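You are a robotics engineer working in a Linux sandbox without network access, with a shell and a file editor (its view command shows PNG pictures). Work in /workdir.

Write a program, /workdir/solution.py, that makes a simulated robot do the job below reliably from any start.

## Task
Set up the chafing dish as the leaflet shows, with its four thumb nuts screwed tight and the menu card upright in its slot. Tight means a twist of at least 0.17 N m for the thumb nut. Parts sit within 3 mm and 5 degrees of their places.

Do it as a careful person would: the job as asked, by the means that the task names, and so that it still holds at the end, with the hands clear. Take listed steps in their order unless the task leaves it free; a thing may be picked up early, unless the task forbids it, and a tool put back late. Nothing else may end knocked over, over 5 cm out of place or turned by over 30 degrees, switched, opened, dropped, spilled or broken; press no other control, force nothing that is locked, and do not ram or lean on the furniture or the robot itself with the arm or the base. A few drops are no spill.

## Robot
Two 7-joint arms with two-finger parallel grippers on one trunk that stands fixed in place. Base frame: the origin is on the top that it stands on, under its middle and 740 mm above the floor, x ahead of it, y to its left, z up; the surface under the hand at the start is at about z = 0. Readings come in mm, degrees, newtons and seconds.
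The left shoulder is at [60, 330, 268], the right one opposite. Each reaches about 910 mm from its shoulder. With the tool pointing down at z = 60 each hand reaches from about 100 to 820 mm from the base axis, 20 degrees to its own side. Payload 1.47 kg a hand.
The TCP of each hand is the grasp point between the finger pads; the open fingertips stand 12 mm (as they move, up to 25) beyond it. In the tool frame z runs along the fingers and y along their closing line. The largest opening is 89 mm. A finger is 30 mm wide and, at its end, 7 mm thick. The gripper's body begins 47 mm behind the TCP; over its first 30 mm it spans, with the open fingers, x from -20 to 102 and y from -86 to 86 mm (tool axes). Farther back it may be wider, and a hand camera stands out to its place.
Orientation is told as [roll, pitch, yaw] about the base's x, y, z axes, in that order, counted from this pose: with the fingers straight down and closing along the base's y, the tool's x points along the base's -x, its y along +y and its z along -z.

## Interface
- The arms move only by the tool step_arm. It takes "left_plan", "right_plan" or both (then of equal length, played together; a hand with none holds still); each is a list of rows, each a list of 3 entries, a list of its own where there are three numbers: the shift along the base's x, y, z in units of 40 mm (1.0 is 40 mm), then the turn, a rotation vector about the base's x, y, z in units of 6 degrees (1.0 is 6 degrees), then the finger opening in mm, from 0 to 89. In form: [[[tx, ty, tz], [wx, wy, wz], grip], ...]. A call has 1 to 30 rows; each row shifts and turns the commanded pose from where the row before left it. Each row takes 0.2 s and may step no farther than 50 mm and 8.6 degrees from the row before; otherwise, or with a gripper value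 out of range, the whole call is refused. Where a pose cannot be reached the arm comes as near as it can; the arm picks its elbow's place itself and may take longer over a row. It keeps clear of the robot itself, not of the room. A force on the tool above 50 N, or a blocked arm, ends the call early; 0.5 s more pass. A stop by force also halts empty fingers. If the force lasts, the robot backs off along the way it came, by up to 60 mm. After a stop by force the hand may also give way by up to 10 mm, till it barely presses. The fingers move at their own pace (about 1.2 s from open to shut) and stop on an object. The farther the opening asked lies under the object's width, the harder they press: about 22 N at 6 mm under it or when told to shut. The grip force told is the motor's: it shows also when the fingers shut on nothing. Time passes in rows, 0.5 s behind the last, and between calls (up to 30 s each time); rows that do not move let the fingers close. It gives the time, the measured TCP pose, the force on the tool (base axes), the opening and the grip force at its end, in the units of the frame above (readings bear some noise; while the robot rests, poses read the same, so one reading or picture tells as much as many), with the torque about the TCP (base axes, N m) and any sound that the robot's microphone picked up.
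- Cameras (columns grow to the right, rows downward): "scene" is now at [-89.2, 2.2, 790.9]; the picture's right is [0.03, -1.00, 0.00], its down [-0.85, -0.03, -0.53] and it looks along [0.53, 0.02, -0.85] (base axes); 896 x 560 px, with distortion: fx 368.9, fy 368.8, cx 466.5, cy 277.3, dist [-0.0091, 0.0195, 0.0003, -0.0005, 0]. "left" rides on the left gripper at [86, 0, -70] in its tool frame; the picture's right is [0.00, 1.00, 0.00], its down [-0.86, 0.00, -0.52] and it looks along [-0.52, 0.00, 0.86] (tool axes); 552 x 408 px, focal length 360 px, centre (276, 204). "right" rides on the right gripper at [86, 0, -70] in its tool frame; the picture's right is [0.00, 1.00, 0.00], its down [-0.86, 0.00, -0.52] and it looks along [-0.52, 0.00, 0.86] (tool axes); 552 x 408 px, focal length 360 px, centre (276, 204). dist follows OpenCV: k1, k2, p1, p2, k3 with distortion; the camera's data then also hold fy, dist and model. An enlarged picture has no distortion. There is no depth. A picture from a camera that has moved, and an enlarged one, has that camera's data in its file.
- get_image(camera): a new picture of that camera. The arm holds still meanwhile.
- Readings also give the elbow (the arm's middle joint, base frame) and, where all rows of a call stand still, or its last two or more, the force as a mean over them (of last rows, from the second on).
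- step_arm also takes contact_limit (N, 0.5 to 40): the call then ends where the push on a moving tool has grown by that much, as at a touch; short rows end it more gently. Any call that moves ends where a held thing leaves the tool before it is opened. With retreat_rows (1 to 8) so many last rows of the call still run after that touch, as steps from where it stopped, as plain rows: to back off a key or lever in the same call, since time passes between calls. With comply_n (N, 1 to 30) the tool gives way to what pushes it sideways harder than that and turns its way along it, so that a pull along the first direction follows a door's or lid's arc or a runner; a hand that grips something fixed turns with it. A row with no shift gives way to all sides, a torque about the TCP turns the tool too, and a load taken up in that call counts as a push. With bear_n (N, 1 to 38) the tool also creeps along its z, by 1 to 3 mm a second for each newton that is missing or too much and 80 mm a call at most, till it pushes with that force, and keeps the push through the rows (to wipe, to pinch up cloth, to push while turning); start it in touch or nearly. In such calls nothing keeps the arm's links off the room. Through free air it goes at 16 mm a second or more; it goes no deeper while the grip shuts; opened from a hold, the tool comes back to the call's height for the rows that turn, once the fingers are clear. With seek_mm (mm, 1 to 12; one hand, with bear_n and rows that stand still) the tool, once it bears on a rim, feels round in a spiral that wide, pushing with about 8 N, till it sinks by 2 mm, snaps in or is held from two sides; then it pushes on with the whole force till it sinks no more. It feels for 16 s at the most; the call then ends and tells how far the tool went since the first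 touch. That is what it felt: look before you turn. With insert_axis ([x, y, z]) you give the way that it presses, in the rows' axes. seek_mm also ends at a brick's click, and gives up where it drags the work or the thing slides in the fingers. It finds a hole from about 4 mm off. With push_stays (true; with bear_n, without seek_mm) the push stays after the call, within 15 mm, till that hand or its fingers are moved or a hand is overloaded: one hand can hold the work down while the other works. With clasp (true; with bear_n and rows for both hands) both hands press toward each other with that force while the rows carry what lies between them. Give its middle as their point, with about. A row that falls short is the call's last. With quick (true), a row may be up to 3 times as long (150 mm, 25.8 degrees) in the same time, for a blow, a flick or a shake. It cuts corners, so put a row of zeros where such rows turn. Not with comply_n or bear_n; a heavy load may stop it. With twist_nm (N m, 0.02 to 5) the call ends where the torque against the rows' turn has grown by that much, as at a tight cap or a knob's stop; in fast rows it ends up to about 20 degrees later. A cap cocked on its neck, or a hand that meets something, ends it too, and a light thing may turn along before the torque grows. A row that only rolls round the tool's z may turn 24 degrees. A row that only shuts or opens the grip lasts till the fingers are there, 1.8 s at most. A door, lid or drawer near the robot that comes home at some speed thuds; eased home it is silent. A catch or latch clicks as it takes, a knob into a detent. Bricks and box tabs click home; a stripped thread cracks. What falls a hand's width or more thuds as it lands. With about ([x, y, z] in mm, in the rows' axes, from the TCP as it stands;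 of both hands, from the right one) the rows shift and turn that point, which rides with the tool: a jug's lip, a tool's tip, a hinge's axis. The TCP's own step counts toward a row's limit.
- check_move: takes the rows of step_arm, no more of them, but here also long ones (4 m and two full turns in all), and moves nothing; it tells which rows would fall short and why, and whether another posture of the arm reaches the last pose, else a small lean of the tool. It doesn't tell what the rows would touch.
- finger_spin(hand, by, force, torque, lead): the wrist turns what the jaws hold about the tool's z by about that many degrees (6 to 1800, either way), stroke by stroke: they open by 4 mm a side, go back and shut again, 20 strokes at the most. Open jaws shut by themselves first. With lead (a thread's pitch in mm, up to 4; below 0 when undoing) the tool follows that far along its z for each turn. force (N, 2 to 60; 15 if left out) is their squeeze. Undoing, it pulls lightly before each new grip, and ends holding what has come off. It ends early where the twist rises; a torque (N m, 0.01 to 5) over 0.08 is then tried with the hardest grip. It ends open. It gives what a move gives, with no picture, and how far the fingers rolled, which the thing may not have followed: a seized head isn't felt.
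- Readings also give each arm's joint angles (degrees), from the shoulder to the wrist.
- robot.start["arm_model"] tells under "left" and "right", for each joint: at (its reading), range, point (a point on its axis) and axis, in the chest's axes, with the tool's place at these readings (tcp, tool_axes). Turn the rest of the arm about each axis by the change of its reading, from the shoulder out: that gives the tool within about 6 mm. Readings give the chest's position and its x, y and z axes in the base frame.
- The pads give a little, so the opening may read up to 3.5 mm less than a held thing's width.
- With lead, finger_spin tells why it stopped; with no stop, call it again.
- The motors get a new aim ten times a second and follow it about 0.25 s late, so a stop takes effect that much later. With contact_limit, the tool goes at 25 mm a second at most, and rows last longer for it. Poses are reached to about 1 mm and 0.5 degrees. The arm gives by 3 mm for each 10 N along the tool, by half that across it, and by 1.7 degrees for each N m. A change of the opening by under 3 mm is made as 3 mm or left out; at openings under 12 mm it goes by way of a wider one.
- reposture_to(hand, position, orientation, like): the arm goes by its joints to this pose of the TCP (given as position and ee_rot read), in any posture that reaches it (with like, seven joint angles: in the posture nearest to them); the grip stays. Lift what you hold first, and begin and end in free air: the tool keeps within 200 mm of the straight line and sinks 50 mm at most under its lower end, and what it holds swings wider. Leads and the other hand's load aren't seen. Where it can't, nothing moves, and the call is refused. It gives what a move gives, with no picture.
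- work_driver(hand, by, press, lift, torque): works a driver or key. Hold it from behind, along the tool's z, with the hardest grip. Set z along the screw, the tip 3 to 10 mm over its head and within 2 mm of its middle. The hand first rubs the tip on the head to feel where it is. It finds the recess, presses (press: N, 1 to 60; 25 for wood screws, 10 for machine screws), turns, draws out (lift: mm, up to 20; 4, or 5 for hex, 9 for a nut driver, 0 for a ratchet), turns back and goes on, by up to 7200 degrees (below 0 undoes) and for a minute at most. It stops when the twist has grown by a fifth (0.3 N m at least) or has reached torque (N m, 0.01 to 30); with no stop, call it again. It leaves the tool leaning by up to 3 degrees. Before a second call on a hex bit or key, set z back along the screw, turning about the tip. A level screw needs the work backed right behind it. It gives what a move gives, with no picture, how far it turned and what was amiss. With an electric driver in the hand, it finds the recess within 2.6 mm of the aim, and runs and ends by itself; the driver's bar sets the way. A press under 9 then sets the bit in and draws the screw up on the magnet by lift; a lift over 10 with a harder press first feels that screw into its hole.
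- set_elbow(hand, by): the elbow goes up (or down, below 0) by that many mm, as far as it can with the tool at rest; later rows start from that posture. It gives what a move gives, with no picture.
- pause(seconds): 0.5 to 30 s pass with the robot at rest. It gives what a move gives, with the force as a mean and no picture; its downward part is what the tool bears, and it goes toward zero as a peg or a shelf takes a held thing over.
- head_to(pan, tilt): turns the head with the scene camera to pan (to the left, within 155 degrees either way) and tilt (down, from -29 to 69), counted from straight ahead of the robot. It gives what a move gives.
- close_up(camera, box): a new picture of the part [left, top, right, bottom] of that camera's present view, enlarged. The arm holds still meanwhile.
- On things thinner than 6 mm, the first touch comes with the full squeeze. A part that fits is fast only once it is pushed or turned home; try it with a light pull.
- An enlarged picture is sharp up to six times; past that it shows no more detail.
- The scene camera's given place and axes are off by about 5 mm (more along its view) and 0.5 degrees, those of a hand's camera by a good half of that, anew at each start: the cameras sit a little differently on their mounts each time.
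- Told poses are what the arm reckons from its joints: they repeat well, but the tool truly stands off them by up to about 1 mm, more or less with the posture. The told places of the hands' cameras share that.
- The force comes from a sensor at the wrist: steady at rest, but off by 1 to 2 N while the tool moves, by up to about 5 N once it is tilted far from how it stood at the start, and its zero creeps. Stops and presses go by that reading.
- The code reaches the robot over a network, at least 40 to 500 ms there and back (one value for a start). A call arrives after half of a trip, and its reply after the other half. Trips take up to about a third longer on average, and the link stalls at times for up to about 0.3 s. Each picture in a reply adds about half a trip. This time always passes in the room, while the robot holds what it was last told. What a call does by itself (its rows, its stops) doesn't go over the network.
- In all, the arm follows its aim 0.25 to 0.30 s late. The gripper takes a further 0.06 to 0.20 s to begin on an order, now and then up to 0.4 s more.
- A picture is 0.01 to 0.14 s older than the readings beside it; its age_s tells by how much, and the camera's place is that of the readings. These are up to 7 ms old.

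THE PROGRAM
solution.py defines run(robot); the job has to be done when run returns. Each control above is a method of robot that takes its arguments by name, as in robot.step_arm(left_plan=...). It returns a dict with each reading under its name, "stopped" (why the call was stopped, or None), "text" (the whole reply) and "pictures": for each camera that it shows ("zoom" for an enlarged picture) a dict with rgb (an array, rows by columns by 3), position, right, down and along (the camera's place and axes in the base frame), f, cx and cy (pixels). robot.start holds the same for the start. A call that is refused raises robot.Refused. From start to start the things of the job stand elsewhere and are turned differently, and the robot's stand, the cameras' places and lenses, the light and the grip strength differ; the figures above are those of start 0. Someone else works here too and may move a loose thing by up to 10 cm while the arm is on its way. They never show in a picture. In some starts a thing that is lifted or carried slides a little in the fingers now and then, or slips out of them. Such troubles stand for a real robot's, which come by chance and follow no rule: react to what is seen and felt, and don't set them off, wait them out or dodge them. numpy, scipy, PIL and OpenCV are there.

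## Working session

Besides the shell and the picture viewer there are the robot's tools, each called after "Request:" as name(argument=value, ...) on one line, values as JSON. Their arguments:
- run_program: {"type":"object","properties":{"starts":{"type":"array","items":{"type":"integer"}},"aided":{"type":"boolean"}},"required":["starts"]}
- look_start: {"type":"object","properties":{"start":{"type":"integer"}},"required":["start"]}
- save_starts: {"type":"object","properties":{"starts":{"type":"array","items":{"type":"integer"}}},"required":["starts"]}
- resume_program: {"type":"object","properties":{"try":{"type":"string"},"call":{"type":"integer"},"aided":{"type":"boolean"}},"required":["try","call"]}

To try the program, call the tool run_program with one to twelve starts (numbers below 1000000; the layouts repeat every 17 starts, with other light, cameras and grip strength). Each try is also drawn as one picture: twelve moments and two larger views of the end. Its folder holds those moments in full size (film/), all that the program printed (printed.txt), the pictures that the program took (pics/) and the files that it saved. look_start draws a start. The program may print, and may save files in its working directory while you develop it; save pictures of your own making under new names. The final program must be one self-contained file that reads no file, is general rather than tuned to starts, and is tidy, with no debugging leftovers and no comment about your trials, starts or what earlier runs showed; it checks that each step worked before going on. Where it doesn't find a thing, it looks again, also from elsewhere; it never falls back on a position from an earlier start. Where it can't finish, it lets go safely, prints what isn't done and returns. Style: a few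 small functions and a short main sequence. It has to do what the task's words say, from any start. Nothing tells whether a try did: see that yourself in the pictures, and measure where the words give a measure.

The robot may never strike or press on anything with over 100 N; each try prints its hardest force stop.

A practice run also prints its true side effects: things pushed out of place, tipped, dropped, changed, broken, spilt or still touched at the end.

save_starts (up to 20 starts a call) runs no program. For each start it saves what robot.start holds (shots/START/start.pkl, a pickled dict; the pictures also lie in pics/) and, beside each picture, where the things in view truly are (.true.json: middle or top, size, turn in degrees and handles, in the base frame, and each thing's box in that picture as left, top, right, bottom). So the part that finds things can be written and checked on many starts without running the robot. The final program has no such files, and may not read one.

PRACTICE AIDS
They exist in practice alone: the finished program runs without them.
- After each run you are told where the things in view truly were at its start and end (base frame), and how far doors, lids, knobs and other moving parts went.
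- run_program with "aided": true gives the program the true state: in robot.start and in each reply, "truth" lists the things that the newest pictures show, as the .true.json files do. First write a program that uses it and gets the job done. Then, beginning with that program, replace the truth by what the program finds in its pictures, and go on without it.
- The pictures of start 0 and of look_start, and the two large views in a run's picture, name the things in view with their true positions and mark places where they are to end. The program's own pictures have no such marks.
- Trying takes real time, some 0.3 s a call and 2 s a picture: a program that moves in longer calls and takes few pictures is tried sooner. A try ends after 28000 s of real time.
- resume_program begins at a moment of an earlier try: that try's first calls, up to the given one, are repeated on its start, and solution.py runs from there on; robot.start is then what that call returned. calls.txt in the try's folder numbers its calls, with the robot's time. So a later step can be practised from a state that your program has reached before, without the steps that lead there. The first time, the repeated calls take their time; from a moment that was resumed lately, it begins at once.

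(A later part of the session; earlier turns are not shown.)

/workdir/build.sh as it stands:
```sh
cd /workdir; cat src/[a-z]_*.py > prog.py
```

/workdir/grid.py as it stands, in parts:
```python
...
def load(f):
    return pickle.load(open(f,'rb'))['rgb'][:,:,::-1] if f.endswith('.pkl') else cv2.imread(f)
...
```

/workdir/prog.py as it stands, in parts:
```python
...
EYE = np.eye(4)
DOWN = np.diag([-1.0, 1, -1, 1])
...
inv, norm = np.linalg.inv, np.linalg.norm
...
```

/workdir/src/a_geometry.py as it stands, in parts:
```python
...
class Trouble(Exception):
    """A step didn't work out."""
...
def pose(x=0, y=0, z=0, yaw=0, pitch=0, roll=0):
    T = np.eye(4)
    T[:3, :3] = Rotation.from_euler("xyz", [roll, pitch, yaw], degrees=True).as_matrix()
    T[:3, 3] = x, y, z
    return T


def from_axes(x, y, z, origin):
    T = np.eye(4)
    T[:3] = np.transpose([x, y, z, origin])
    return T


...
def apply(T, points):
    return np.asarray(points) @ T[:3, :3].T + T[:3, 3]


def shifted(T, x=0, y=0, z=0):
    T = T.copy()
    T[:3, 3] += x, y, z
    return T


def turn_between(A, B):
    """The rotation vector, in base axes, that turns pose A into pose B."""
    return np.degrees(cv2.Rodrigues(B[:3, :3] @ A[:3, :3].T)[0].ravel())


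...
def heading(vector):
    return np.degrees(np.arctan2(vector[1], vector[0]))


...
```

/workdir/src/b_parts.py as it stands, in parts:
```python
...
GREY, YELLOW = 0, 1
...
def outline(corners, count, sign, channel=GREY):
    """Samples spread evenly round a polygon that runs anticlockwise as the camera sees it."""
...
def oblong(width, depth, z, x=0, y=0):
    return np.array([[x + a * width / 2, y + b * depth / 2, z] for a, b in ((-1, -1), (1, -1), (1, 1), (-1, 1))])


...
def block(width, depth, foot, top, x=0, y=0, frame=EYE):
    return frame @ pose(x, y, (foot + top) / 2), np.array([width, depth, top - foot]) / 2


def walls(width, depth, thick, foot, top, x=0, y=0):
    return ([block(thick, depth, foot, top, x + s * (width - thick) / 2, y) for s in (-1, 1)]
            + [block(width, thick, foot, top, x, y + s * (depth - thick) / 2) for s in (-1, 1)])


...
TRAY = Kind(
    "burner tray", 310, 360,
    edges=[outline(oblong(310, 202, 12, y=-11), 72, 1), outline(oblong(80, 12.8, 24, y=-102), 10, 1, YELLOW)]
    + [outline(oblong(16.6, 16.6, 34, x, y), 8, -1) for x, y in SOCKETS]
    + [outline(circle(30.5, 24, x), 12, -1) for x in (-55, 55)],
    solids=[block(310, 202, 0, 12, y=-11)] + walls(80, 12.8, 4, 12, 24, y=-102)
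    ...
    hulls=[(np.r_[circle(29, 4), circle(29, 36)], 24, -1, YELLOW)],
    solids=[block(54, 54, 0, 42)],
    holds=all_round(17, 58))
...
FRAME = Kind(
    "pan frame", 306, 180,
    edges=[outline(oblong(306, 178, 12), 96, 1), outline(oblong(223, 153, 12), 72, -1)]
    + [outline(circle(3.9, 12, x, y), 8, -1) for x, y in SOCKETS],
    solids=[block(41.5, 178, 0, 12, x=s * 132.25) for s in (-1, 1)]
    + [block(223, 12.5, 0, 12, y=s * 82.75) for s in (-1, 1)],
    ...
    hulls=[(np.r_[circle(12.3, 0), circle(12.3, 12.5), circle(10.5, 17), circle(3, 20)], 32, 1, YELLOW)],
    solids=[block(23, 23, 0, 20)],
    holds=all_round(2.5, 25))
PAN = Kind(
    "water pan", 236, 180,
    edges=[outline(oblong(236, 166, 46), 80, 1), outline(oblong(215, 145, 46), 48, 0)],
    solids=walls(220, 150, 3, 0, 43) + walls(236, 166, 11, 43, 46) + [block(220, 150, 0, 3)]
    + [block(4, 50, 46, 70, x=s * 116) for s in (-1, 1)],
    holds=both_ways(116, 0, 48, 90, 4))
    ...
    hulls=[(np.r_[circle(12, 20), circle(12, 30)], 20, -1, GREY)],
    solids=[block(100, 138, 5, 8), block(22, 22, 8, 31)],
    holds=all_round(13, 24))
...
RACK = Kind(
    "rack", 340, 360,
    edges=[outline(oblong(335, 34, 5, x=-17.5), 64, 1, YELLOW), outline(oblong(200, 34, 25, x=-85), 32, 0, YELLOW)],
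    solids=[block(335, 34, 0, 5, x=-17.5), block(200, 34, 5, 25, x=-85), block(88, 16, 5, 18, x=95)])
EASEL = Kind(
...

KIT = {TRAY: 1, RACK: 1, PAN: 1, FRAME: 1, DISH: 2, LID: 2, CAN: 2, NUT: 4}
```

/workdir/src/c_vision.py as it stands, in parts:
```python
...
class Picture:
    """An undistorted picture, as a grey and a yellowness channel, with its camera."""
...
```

```bash
cd /workdir && python - <<'E'
import re
s=open('src/b_parts.py').read()
s=s.replace('''def walls(''','''def disc(radius, foot, top, x=0):
    return [block(1.9 * radius, 1.1 * radius, foot, top, frame=pose(x, yaw=yaw)) for yaw in (0, 60, 120)]


def walls(''')
s=s.replace("solids=[block(54, 54, 0, 42)]","solids=disc(29, 0, 42)").replace("solids=[block(23, 23, 0, 20)]","solids=disc(12.5, 0, 19)")
s=s.replace("block(100, 138, 5, 8), block(22, 22, 8, 31)]","block(100, 138, 5, 8)] + disc(12, 8, 31)")
s=s.replace('''edges=[outline(oblong(335, 34, 5, x=-17.5), 64, 1, YELLOW), outline(oblong(200, 34, 25, x=-85), 32, 0, YELLOW)],
    solids=[block(335, 34, 0, 5, x=-17.5), block(200, 34, 5, 25, x=-85), block(88, 16, 5, 18, x=95)])''',
'''edges=[outline(oblong(320, 36, 5, x=-10), 64, 1, YELLOW)],
    hulls=[(np.r_[oblong(190, 36, 0, x=-75), oblong(190, 36, 25, x=-75)], 40, 1, YELLOW)],
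    solids=[block(320, 36, 0, 5, x=-10), block(190, 36, 5, 25, x=-75), block(86, 18, 5, 17, x=95)])''')
s=s.replace('"rack", 340','"rack", 320')
s=s.replace("KIT = {TRAY: 1, RACK: 1, PAN: 1, FRAME: 1,","KIT = {TRAY: 1, RACK: 1, FRAME: 1, PAN: 1,")
open('src/b_parts.py','w').write(s)
E
cat > src/d_reach.py <<'E'
# ---------------------------------------------------------------- the arms' shape and reach

SIDES = {"left": -1, "right": 1}
CAMERA = from_axes([0, 1, 0], [-0.8563, 0, -0.5165], [-0.5165, 0, 0.8563], [86, 0, -70])
LINKS = np.array([[0, 0, 0], [0, 0, 293], [52.5, 0, 0], [-77.5, 0, 342.5], [0, 0, 0], [-76, 0, 97], [0, 0, 150]])
LIMITS = np.array([[-150, -100, -150, 38, -150, 8, -166], [150, 110, 150, 170, 150, 170, 166]])
TOOL = 7
ARM_BALLS = np.array(                               # link, place in the link's frame, radius
    [[1, 0, 0, z, 57] for z in range(120, 300, 40)]
    + [[3, 0, y, 0, 62] for y in (-40, 40)]
    + [[3, -77.5, 0, z, 58] for z in range(20, 340, 50)]
    + [[5, 0, y, 0, 55] for y in (-35, 35)]
    + [[5, -76, 0, z, 55] for z in (0, 45, 90)])
FURNITURE = [block(3000, 3000, -50, 0), block(70, 60, 0, 900, x=-10), block(90, 50, 230, 310, x=15)]
FURNITURE += [block(120, 120, 0, 200, 60, 330 * side) for side in (-1, 1)]


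def link_frames(side, joints):
    """The frame of each joint, then that of the tool."""
    T, frames = shifted(EYE, 60, -330 * side, 268), []
    for i, angle in enumerate(np.radians(joints)):
        c, s, turn = np.cos(angle), np.sin(angle), np.eye(4)
        turn[:3, :3] = [[c, 0, s], [0, 1, 0], [-s, 0, c]] if i % 2 else [[c, -s * side, 0], [s * side, c, 0], [0, 0, 1]]
        frames.append(T @ turn)
        T = shifted(frames[-1], *frames[-1][:3, :3] @ LINKS[i])
    return np.array(frames + [T @ np.diag([-1.0, -1, 1, 1])])


def solve_joints(side, T, swivel, guess=None):
    """The joint angles for tool pose T with the third joint at `swivel`; None if out of reach."""
    wrist = apply(T, [0, 0, -247]) - [60, -330 * side, 268]
    if norm(wrist) > 725:
        return None
    roll = side * (180 - (heading(-T[:3, 0]) - heading(wrist)) % 360)
    joints = np.array([side * heading(wrist) - 0.8 * swivel, 10, swivel, 100, 0, 70, roll] if guess is None else guess)
    free = [0, 1, 3, 4, 5, 6]
    for _ in range(30):
        frames = link_frames(side, joints)
        miss = np.r_[T[:3, 3] - frames[TOOL, :3, 3], 200 * np.radians(turn_between(frames[TOOL], T))]
        if abs(miss).max() < 0.05:
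            if guess is None:
                joints[6] = (joints[6] + 180) % 360 - 180
            return joints if ((joints > LIMITS[0]) & (joints < LIMITS[1])).all() else None
        axes = np.array([frames[i, :3, 1] if i % 2 else side * frames[i, :3, 2] for i in free])
        J = np.vstack([np.cross(axes, frames[TOOL, :3, 3] - frames[free, :3, 3]).T, 200 * axes.T])
        step = np.degrees(np.linalg.solve(J.T @ J + 4 * np.eye(6), J.T @ miss))
        joints[free] += step * min(1, 25 / abs(step).max())
    return None


def raised(joints, angle):
    """The posture with the whole arm swung up about the shoulder."""
    return joints + angle * np.array([0, -1, 0, 0, 0, 1, 0])


def fingertip(gap):
    """How far the fingertips stand beyond the TCP at this opening."""
    return np.sqrt(55 ** 2 - (gap / 2 - 9) ** 2) - 30


def finger_solids(T, gap):
    tip, half = fingertip(gap), gap / 2
    return [block(width, thick, foot, top, y=s * (half + aside), frame=T) for s in (-1, 1)
            for width, thick, aside, foot, top in ((31, 9, 3.5, tip - 12, tip + 1), (33, 16, 7, -40, tip - 9),
                                                   (40, 60, 22, -60, tip - 36))]


def hand_balls(gap):
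    tip, half = fingertip(gap), gap / 2
    finger = ([[x, half + 3.5, tip - z, 3.5] for x in (-11.5, -6, 0, 6, 11.5) for z in (3.5, 9)]
              + [[x, half + 6.5, tip - z, 6.5] for x in (-8.5, 0, 8.5) for z in (16, 24, 32)]
              + [[x, half + 18, tip - 44, 11] for x in (-6, 6)]
              + [[0, 37 + 0.74 * half, -43, 17], [0, 28, -72, 25], [0, 15, -105, 37], [0, 12, -145, 42]])
    balls = np.vstack([finger, np.multiply(finger, [1, -1, 1, 1]), [[84, 0, -78, 25], [50, 0, -100, 22]]])
    return np.c_[np.full(len(balls), TOOL), balls]


def load_balls(kind, carried):
    """Points all over a part that rides with the tool."""
    points = [apply(carried @ frame, list(product(*[np.linspace(-h, h, int(h // 14) + 2) for h in half])))
              for frame, half in kind.solids]
    return np.array([[TOOL, *point, 0] for point in np.vstack(points)])


def placed_balls(side, joints, balls):
    frames = link_frames(side, joints)[balls[:, 0].astype(int)]
    return np.einsum("nij,nj->ni", frames[:, :3, :3], balls[:, 1:4]) + frames[:, :3, 3], balls[:, 4]


class Room:
    """Boxes to keep clear of."""

    def __init__(self, solids):
        self.frames, self.half = np.array([s[0] for s in solids]), np.array([s[1] for s in solids])

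    def clearance(self, centres, radii):
        local = (centres[None] - self.frames[:, None, :3, 3]) @ self.frames[:, :3, :3]
        outside = np.maximum(abs(local) - self.half[:, None], 0)
        return (np.sqrt(np.einsum("ijk,ijk->ij", outside, outside).min(0)) - radii).min()


E
cat > src/e_robot.py <<'E'
# ---------------------------------------------------------------- the robot

SWIVELS = (0, 25, -25, 50, -50)
PARKED = np.array([0, -12, 0, 105, 0, 87, 0.0])


@dataclass(eq=False)
class Part:
    kind: Kind
    pose: np.ndarray
    seated: bool = False

    @property
    def solids(self):
        return [(self.pose @ frame, half) for frame, half in self.kind.solids]


@dataclass
class Access:
    """A way to a tool pose: the posture in which the arm arrives over it."""
    cost: float
    joints: np.ndarray


class Arm:
    def __init__(self, cell, name):
        self.cell, self.name, self.side = cell, name, SIDES[name]
        self.mount, self.opening = EYE, 89
        self.load, self.carried = None, EYE             # the part in the hand, and its pose in the tool's frame

    def read(self, what):
        return np.array(self.cell.state[f"{self.name}_{what}"], float)

    @property
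    def tool(self):
        return pose(*self.read("position"), *self.read("ee_rot")[::-1]) @ DOWN

    @property
    def joints(self):
        return self.read("joint angles")

    @property
    def solids(self):
        balls = placed_balls(self.side, self.joints, np.vstack([ARM_BALLS, hand_balls(self.opening)[-8:]]))
        return [(shifted(EYE, *centre), np.full(3, 0.8 * radius)) for centre, radius in zip(*balls)]

    def room(self, but=()):
        others = [solid for arm in self.cell.arms if arm is not self for solid in arm.solids]
        return Room(FURNITURE + others + self.cell.solids(but=(self.load, *but)))

    def order(self, control, **arguments):
        reply = self.cell.call(control, **arguments)
        if self.load:
            self.load.pose = self.tool @ self.carried
        return reply

    def slide(self, T, gap=None, pace=20, **options):
        """Takes the tool straight to pose T at `pace` mm a row; tells why it was stopped, if it was."""
        self.opening = self.opening if gap is None else float(np.clip(gap, 0, 89))
        shift, turn = T[:3, 3] - self.tool[:3, 3], turn_between(self.tool, T)
        count = int(np.clip(np.ceil(max(norm(shift) / pace, norm(turn) / 3)), 1, 30))
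        rows = [[(shift / 40 / count).tolist(), (turn / 6 / count).tolist(), self.opening]] * count
        return self.order("step_arm", **{f"{self.name}_plan": rows}, **options)["stopped"]

    def stay(self, count=1, gap=None, **options):
        """Rows that stand still, to work the fingers or to press."""
        self.opening = self.opening if gap is None else float(np.clip(gap, 0, 89))
        return self.order("step_arm", **{f"{self.name}_plan": [[[0, 0, 0], [0, 0, 0], self.opening]] * count}, **options)

    def access(self, T, gap, rise, room):
        """The best posture for coming down to tool pose T from `rise` above it; None if there is none."""
        balls, ways = np.vstack([ARM_BALLS, hand_balls(gap)]), []
        hand = balls[len(ARM_BALLS):]
        if min(room.clearance(apply(shifted(T, z=z), hand[:, 1:4]), hand[:, 4]) for z in (0, rise / 4, rise / 2)) < 0.5:
            return None
        for swivel in SWIVELS:
            low = solve_joints(self.side, T, swivel)
            high = None if low is None else solve_joints(self.side, shifted(T, z=rise), swivel, low)
            if high is not None:
                free = min(room.clearance(*placed_balls(self.side, joints, ARM_BALLS)) for joints in (low, high))
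                strain = max(0, 65 - min(low[3], high[3])) + max(0, abs(low[6]) - 120) / 3 + max(0, 30 - low[5])
                if free > 2:
                    ways.append(Access(abs(swivel) / 4 + strain / 2 + max(0, 40 - free) / 2, high))
                if free > 40:
                    break
        return min(ways, key=lambda way: way.cost, default=None)

    def route(self, goal):
        """Postures to go through from here to `goal`, with the hand and its load well clear of things."""
        room, start = self.room(), self.joints
        moving = np.vstack([hand_balls(self.opening)] + ([load_balls(self.load.kind, self.carried)] if self.load else []))
        for margin, *lifts in sorted(product((25, 12, 3, -8), *[(0, 10, 22, 40)] * 2), key=lambda c: (-c[0], sum(c))):
            balls = np.vstack([ARM_BALLS + [0, 0, 0, 0, min(margin, 0)], moving + [0, 0, 0, 0, max(margin, 1)]])
            path = [start, raised(start, lifts[0]), raised(goal, lifts[1]), goal]
            steps = [q for a, b in zip(path, path[1:]) for q in np.linspace(a, b, int(abs(a - b)[:6].max() / 2.5
                     + abs(a - b)[6] / 8) + 1, endpoint=False)[1:]]
            if all(room.clearance(*placed_balls(self.side, joints, balls)) > 0 for joints in steps[::3] + steps):
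                return [q for a, b in zip(path, path[1:]) if abs(a - b).max() > 0.3
                        for q in np.linspace(a, b, int(abs(a - b)[0] / 60) + 2)[1:]]
        raise Trouble(f"the {self.name} arm has no free path")

    def travel(self, goal):
        for joints in self.route(goal):
            T = link_frames(self.side, joints)[TOOL]
            angles = Rotation.from_matrix((T @ DOWN)[:3, :3]).as_euler("xyz", degrees=True)
            stopped = self.order("reposture_to", hand=self.name, position=T[:3, 3].tolist(),
                                 orientation=angles.tolist(), like=joints.tolist())["stopped"]
            if stopped:
                raise Trouble(f"the {self.name} arm was stopped: {stopped}")

    def park(self):
        self.travel(PARKED + [-22, 0, 0, 0, 0, 0, 0])

    def look(self, points=None):
        """A picture from this hand, enlarged on the points if any are given."""
        box = zoom_box(self.tool @ CAMERA, 360, np.array([276, 204]), np.array([552, 408]), points)
        data = self.order("close_up", camera=self.name, box=box)["pictures"]["zoom"]
        return Picture(data, self.mount, finger_solids(self.tool, self.read("finger_gap")))

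    def viewpoint(self, point, span, yaws=range(0, 360, 30)):
        """A posture that has the camera look down at the point from `span` away; None if there is none."""
        room, ways = self.room(), []
        for slant, yaw in product((15, 30, 0, 45), yaws):
            eye = pose(*point, yaw, 31.1 - slant) @ DOWN @ CAMERA
            eye[:3, 3] = point - span * eye[:3, 2]
            way = self.access(eye @ inv(CAMERA), 89, 0, room)
            if way and room.clearance(*placed_balls(self.side, way.joints, hand_balls(89))) > 25:
                ways.append((way.cost + abs(slant - 15) / 2 + abs(way.joints - self.joints).max() / 20, way.joints))
        return min(ways, key=lambda way: way[0])[1] if ways else None


def zoom_box(eye, f, centre, size, points):
    """The part of a camera's view that holds the points."""
    if points is None:
        return [0, 0, *size.tolist()]
    local = apply(inv(eye), points)
    pixels = (local[:, :2] / np.maximum(local[:, 2:], 1) * f + centre).clip(0, size)
    half = size / 2 * np.clip(((np.ptp(pixels, axis=0) + 16) / size).max(), 0.25, 1)
    middle = ((pixels.min(0) + pixels.max(0)) / 2).clip(half, size - half)
    return [*(middle - half).tolist(), *(middle + half).tolist()]


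class Cell:
    """The robot, and what it knows of the things on the table."""

    def __init__(self, robot):
        self.robot, self.state, self.parts = robot, dict(robot.start), []
        self.arms = [Arm(self, name) for name in SIDES]
        self.mount, self.head = EYE, robot.start["pictures"]["scene"]

    def call(self, control, **arguments):
        try:
            reply = getattr(self.robot, control)(**arguments)
        except self.robot.Refused as refusal:
            raise Trouble(f"{control} was refused: {refusal}") from None
        self.state.update(reply)
        return reply

    def of(self, kind, seated=None):
        return [part for part in self.parts if part.kind is kind and seated in (None, part.seated)]

    def solids(self, but=()):
        return [solid for part in self.parts if part not in but for solid in part.solids]

    def look(self, points):
        """A picture from the head, enlarged on the points."""
        head = self.head
        box = zoom_box(from_axes(head["right"], head["down"], head["along"], head["position"]), head["f"],
                       np.array([head["cx"], head["cy"]]), np.array(head["rgb"].shape[1::-1]), points)
        data = self.call("close_up", camera="scene", box=box)["pictures"]["zoom"]
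        return Picture(data, self.mount, [solid for arm in self.arms for solid in arm.solids])


E
sh build.sh; python tv.py 0 3 5 9 2>&1 | grep -v -e tray -e lid
```

```text
0 rack 1.9s 0.59/-1 0.31/-1 0.38/-1 0.31/-1
0 pan frame 2.1s 0.99/5 0.60/196 0.41/75 0.39/411
0 water pan 2.2s 0.87/180 0.97/6 0.75/199 0.27/564
0 food dish 4.3s 0.95/7 0.94/7 0.21/110 0.37/124 0.49/245
0 fuel can 0.7s 0.75/7 0.75/7 0.25/437 0.29/352 0.29/280
0 thumb nut 0.5s 0.57/46 0.46/7 0.51/52 0.46/8 0.54/52 0.46/7 0.46/9
0 leaflet 2.4s 0.81/-1 0.38/-1 0.42/-1 0.33/-1
3 rack 1.9s 0.56/-1 0.33/-1 0.39/-1 0.37/-1
3 pan frame 2.1s 0.99/13 0.62/235 0.46/78 0.26/264
3 water pan 2.1s 0.81/211 0.87/13 0.73/206 0.61/65
3 food dish 4.1s 0.95/7 0.84/7 0.63/118 0.61/122 0.31/470
3 fuel can 0.7s 0.73/2 0.75/3 0.27/358 0.37/415 0.31/253
3 thumb nut 0.5s 0.51/2 0.57/3 0.74/57 0.77/90 0.80/90 0.57/3 0.74/57
3 leaflet 2.4s 0.82/-1 0.34/-1 0.49/-1 0.35/-1
5 rack 1.9s 0.57/-1 0.39/-1 0.42/-1 0.41/-1
5 pan frame 2.1s 0.94/6 0.47/189 0.37/398 0.30/326
5 water pan 2.2s 0.77/5 0.75/155 0.59/183 0.46/346
5 food dish 4.4s 0.86/8 0.41/612 0.37/269 0.43/535 0.36/689
5 fuel can 0.7s 0.76/13 0.80/11 0.27/468 0.25/376 0.29/350
5 thumb nut 0.5s 0.46/10 0.57/60 0.46/57 0.46/11 0.57/60 0.40/70 0.40/14
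5 leaflet 2.5s 0.86/-1 0.56/-1 0.49/-1 0.35/-1
9 rack 2.0s 0.47/-1 0.38/-1 0.38/-1 0.35/-1
9 pan frame 2.2s 0.99/4 0.62/195 0.54/69 0.31/282
9 water pan 2.2s 0.94/4 0.85/190 0.37/594 0.53/188
9 food dish 4.2s 0.96/4 0.91/5 0.47/131 0.38/176 0.27/645
9 fuel can 0.7s 0.73/8 0.73/9 0.31/448 0.32/215 0.29/433
9 thumb nut 0.6s 0.66/52 0.63/12 0.60/11 0.71/66 0.54/12 0.60/11 0.71/66
9 leaflet 2.5s 0.83/-1 0.60/-1 0.57/-1 0.53/-1
```

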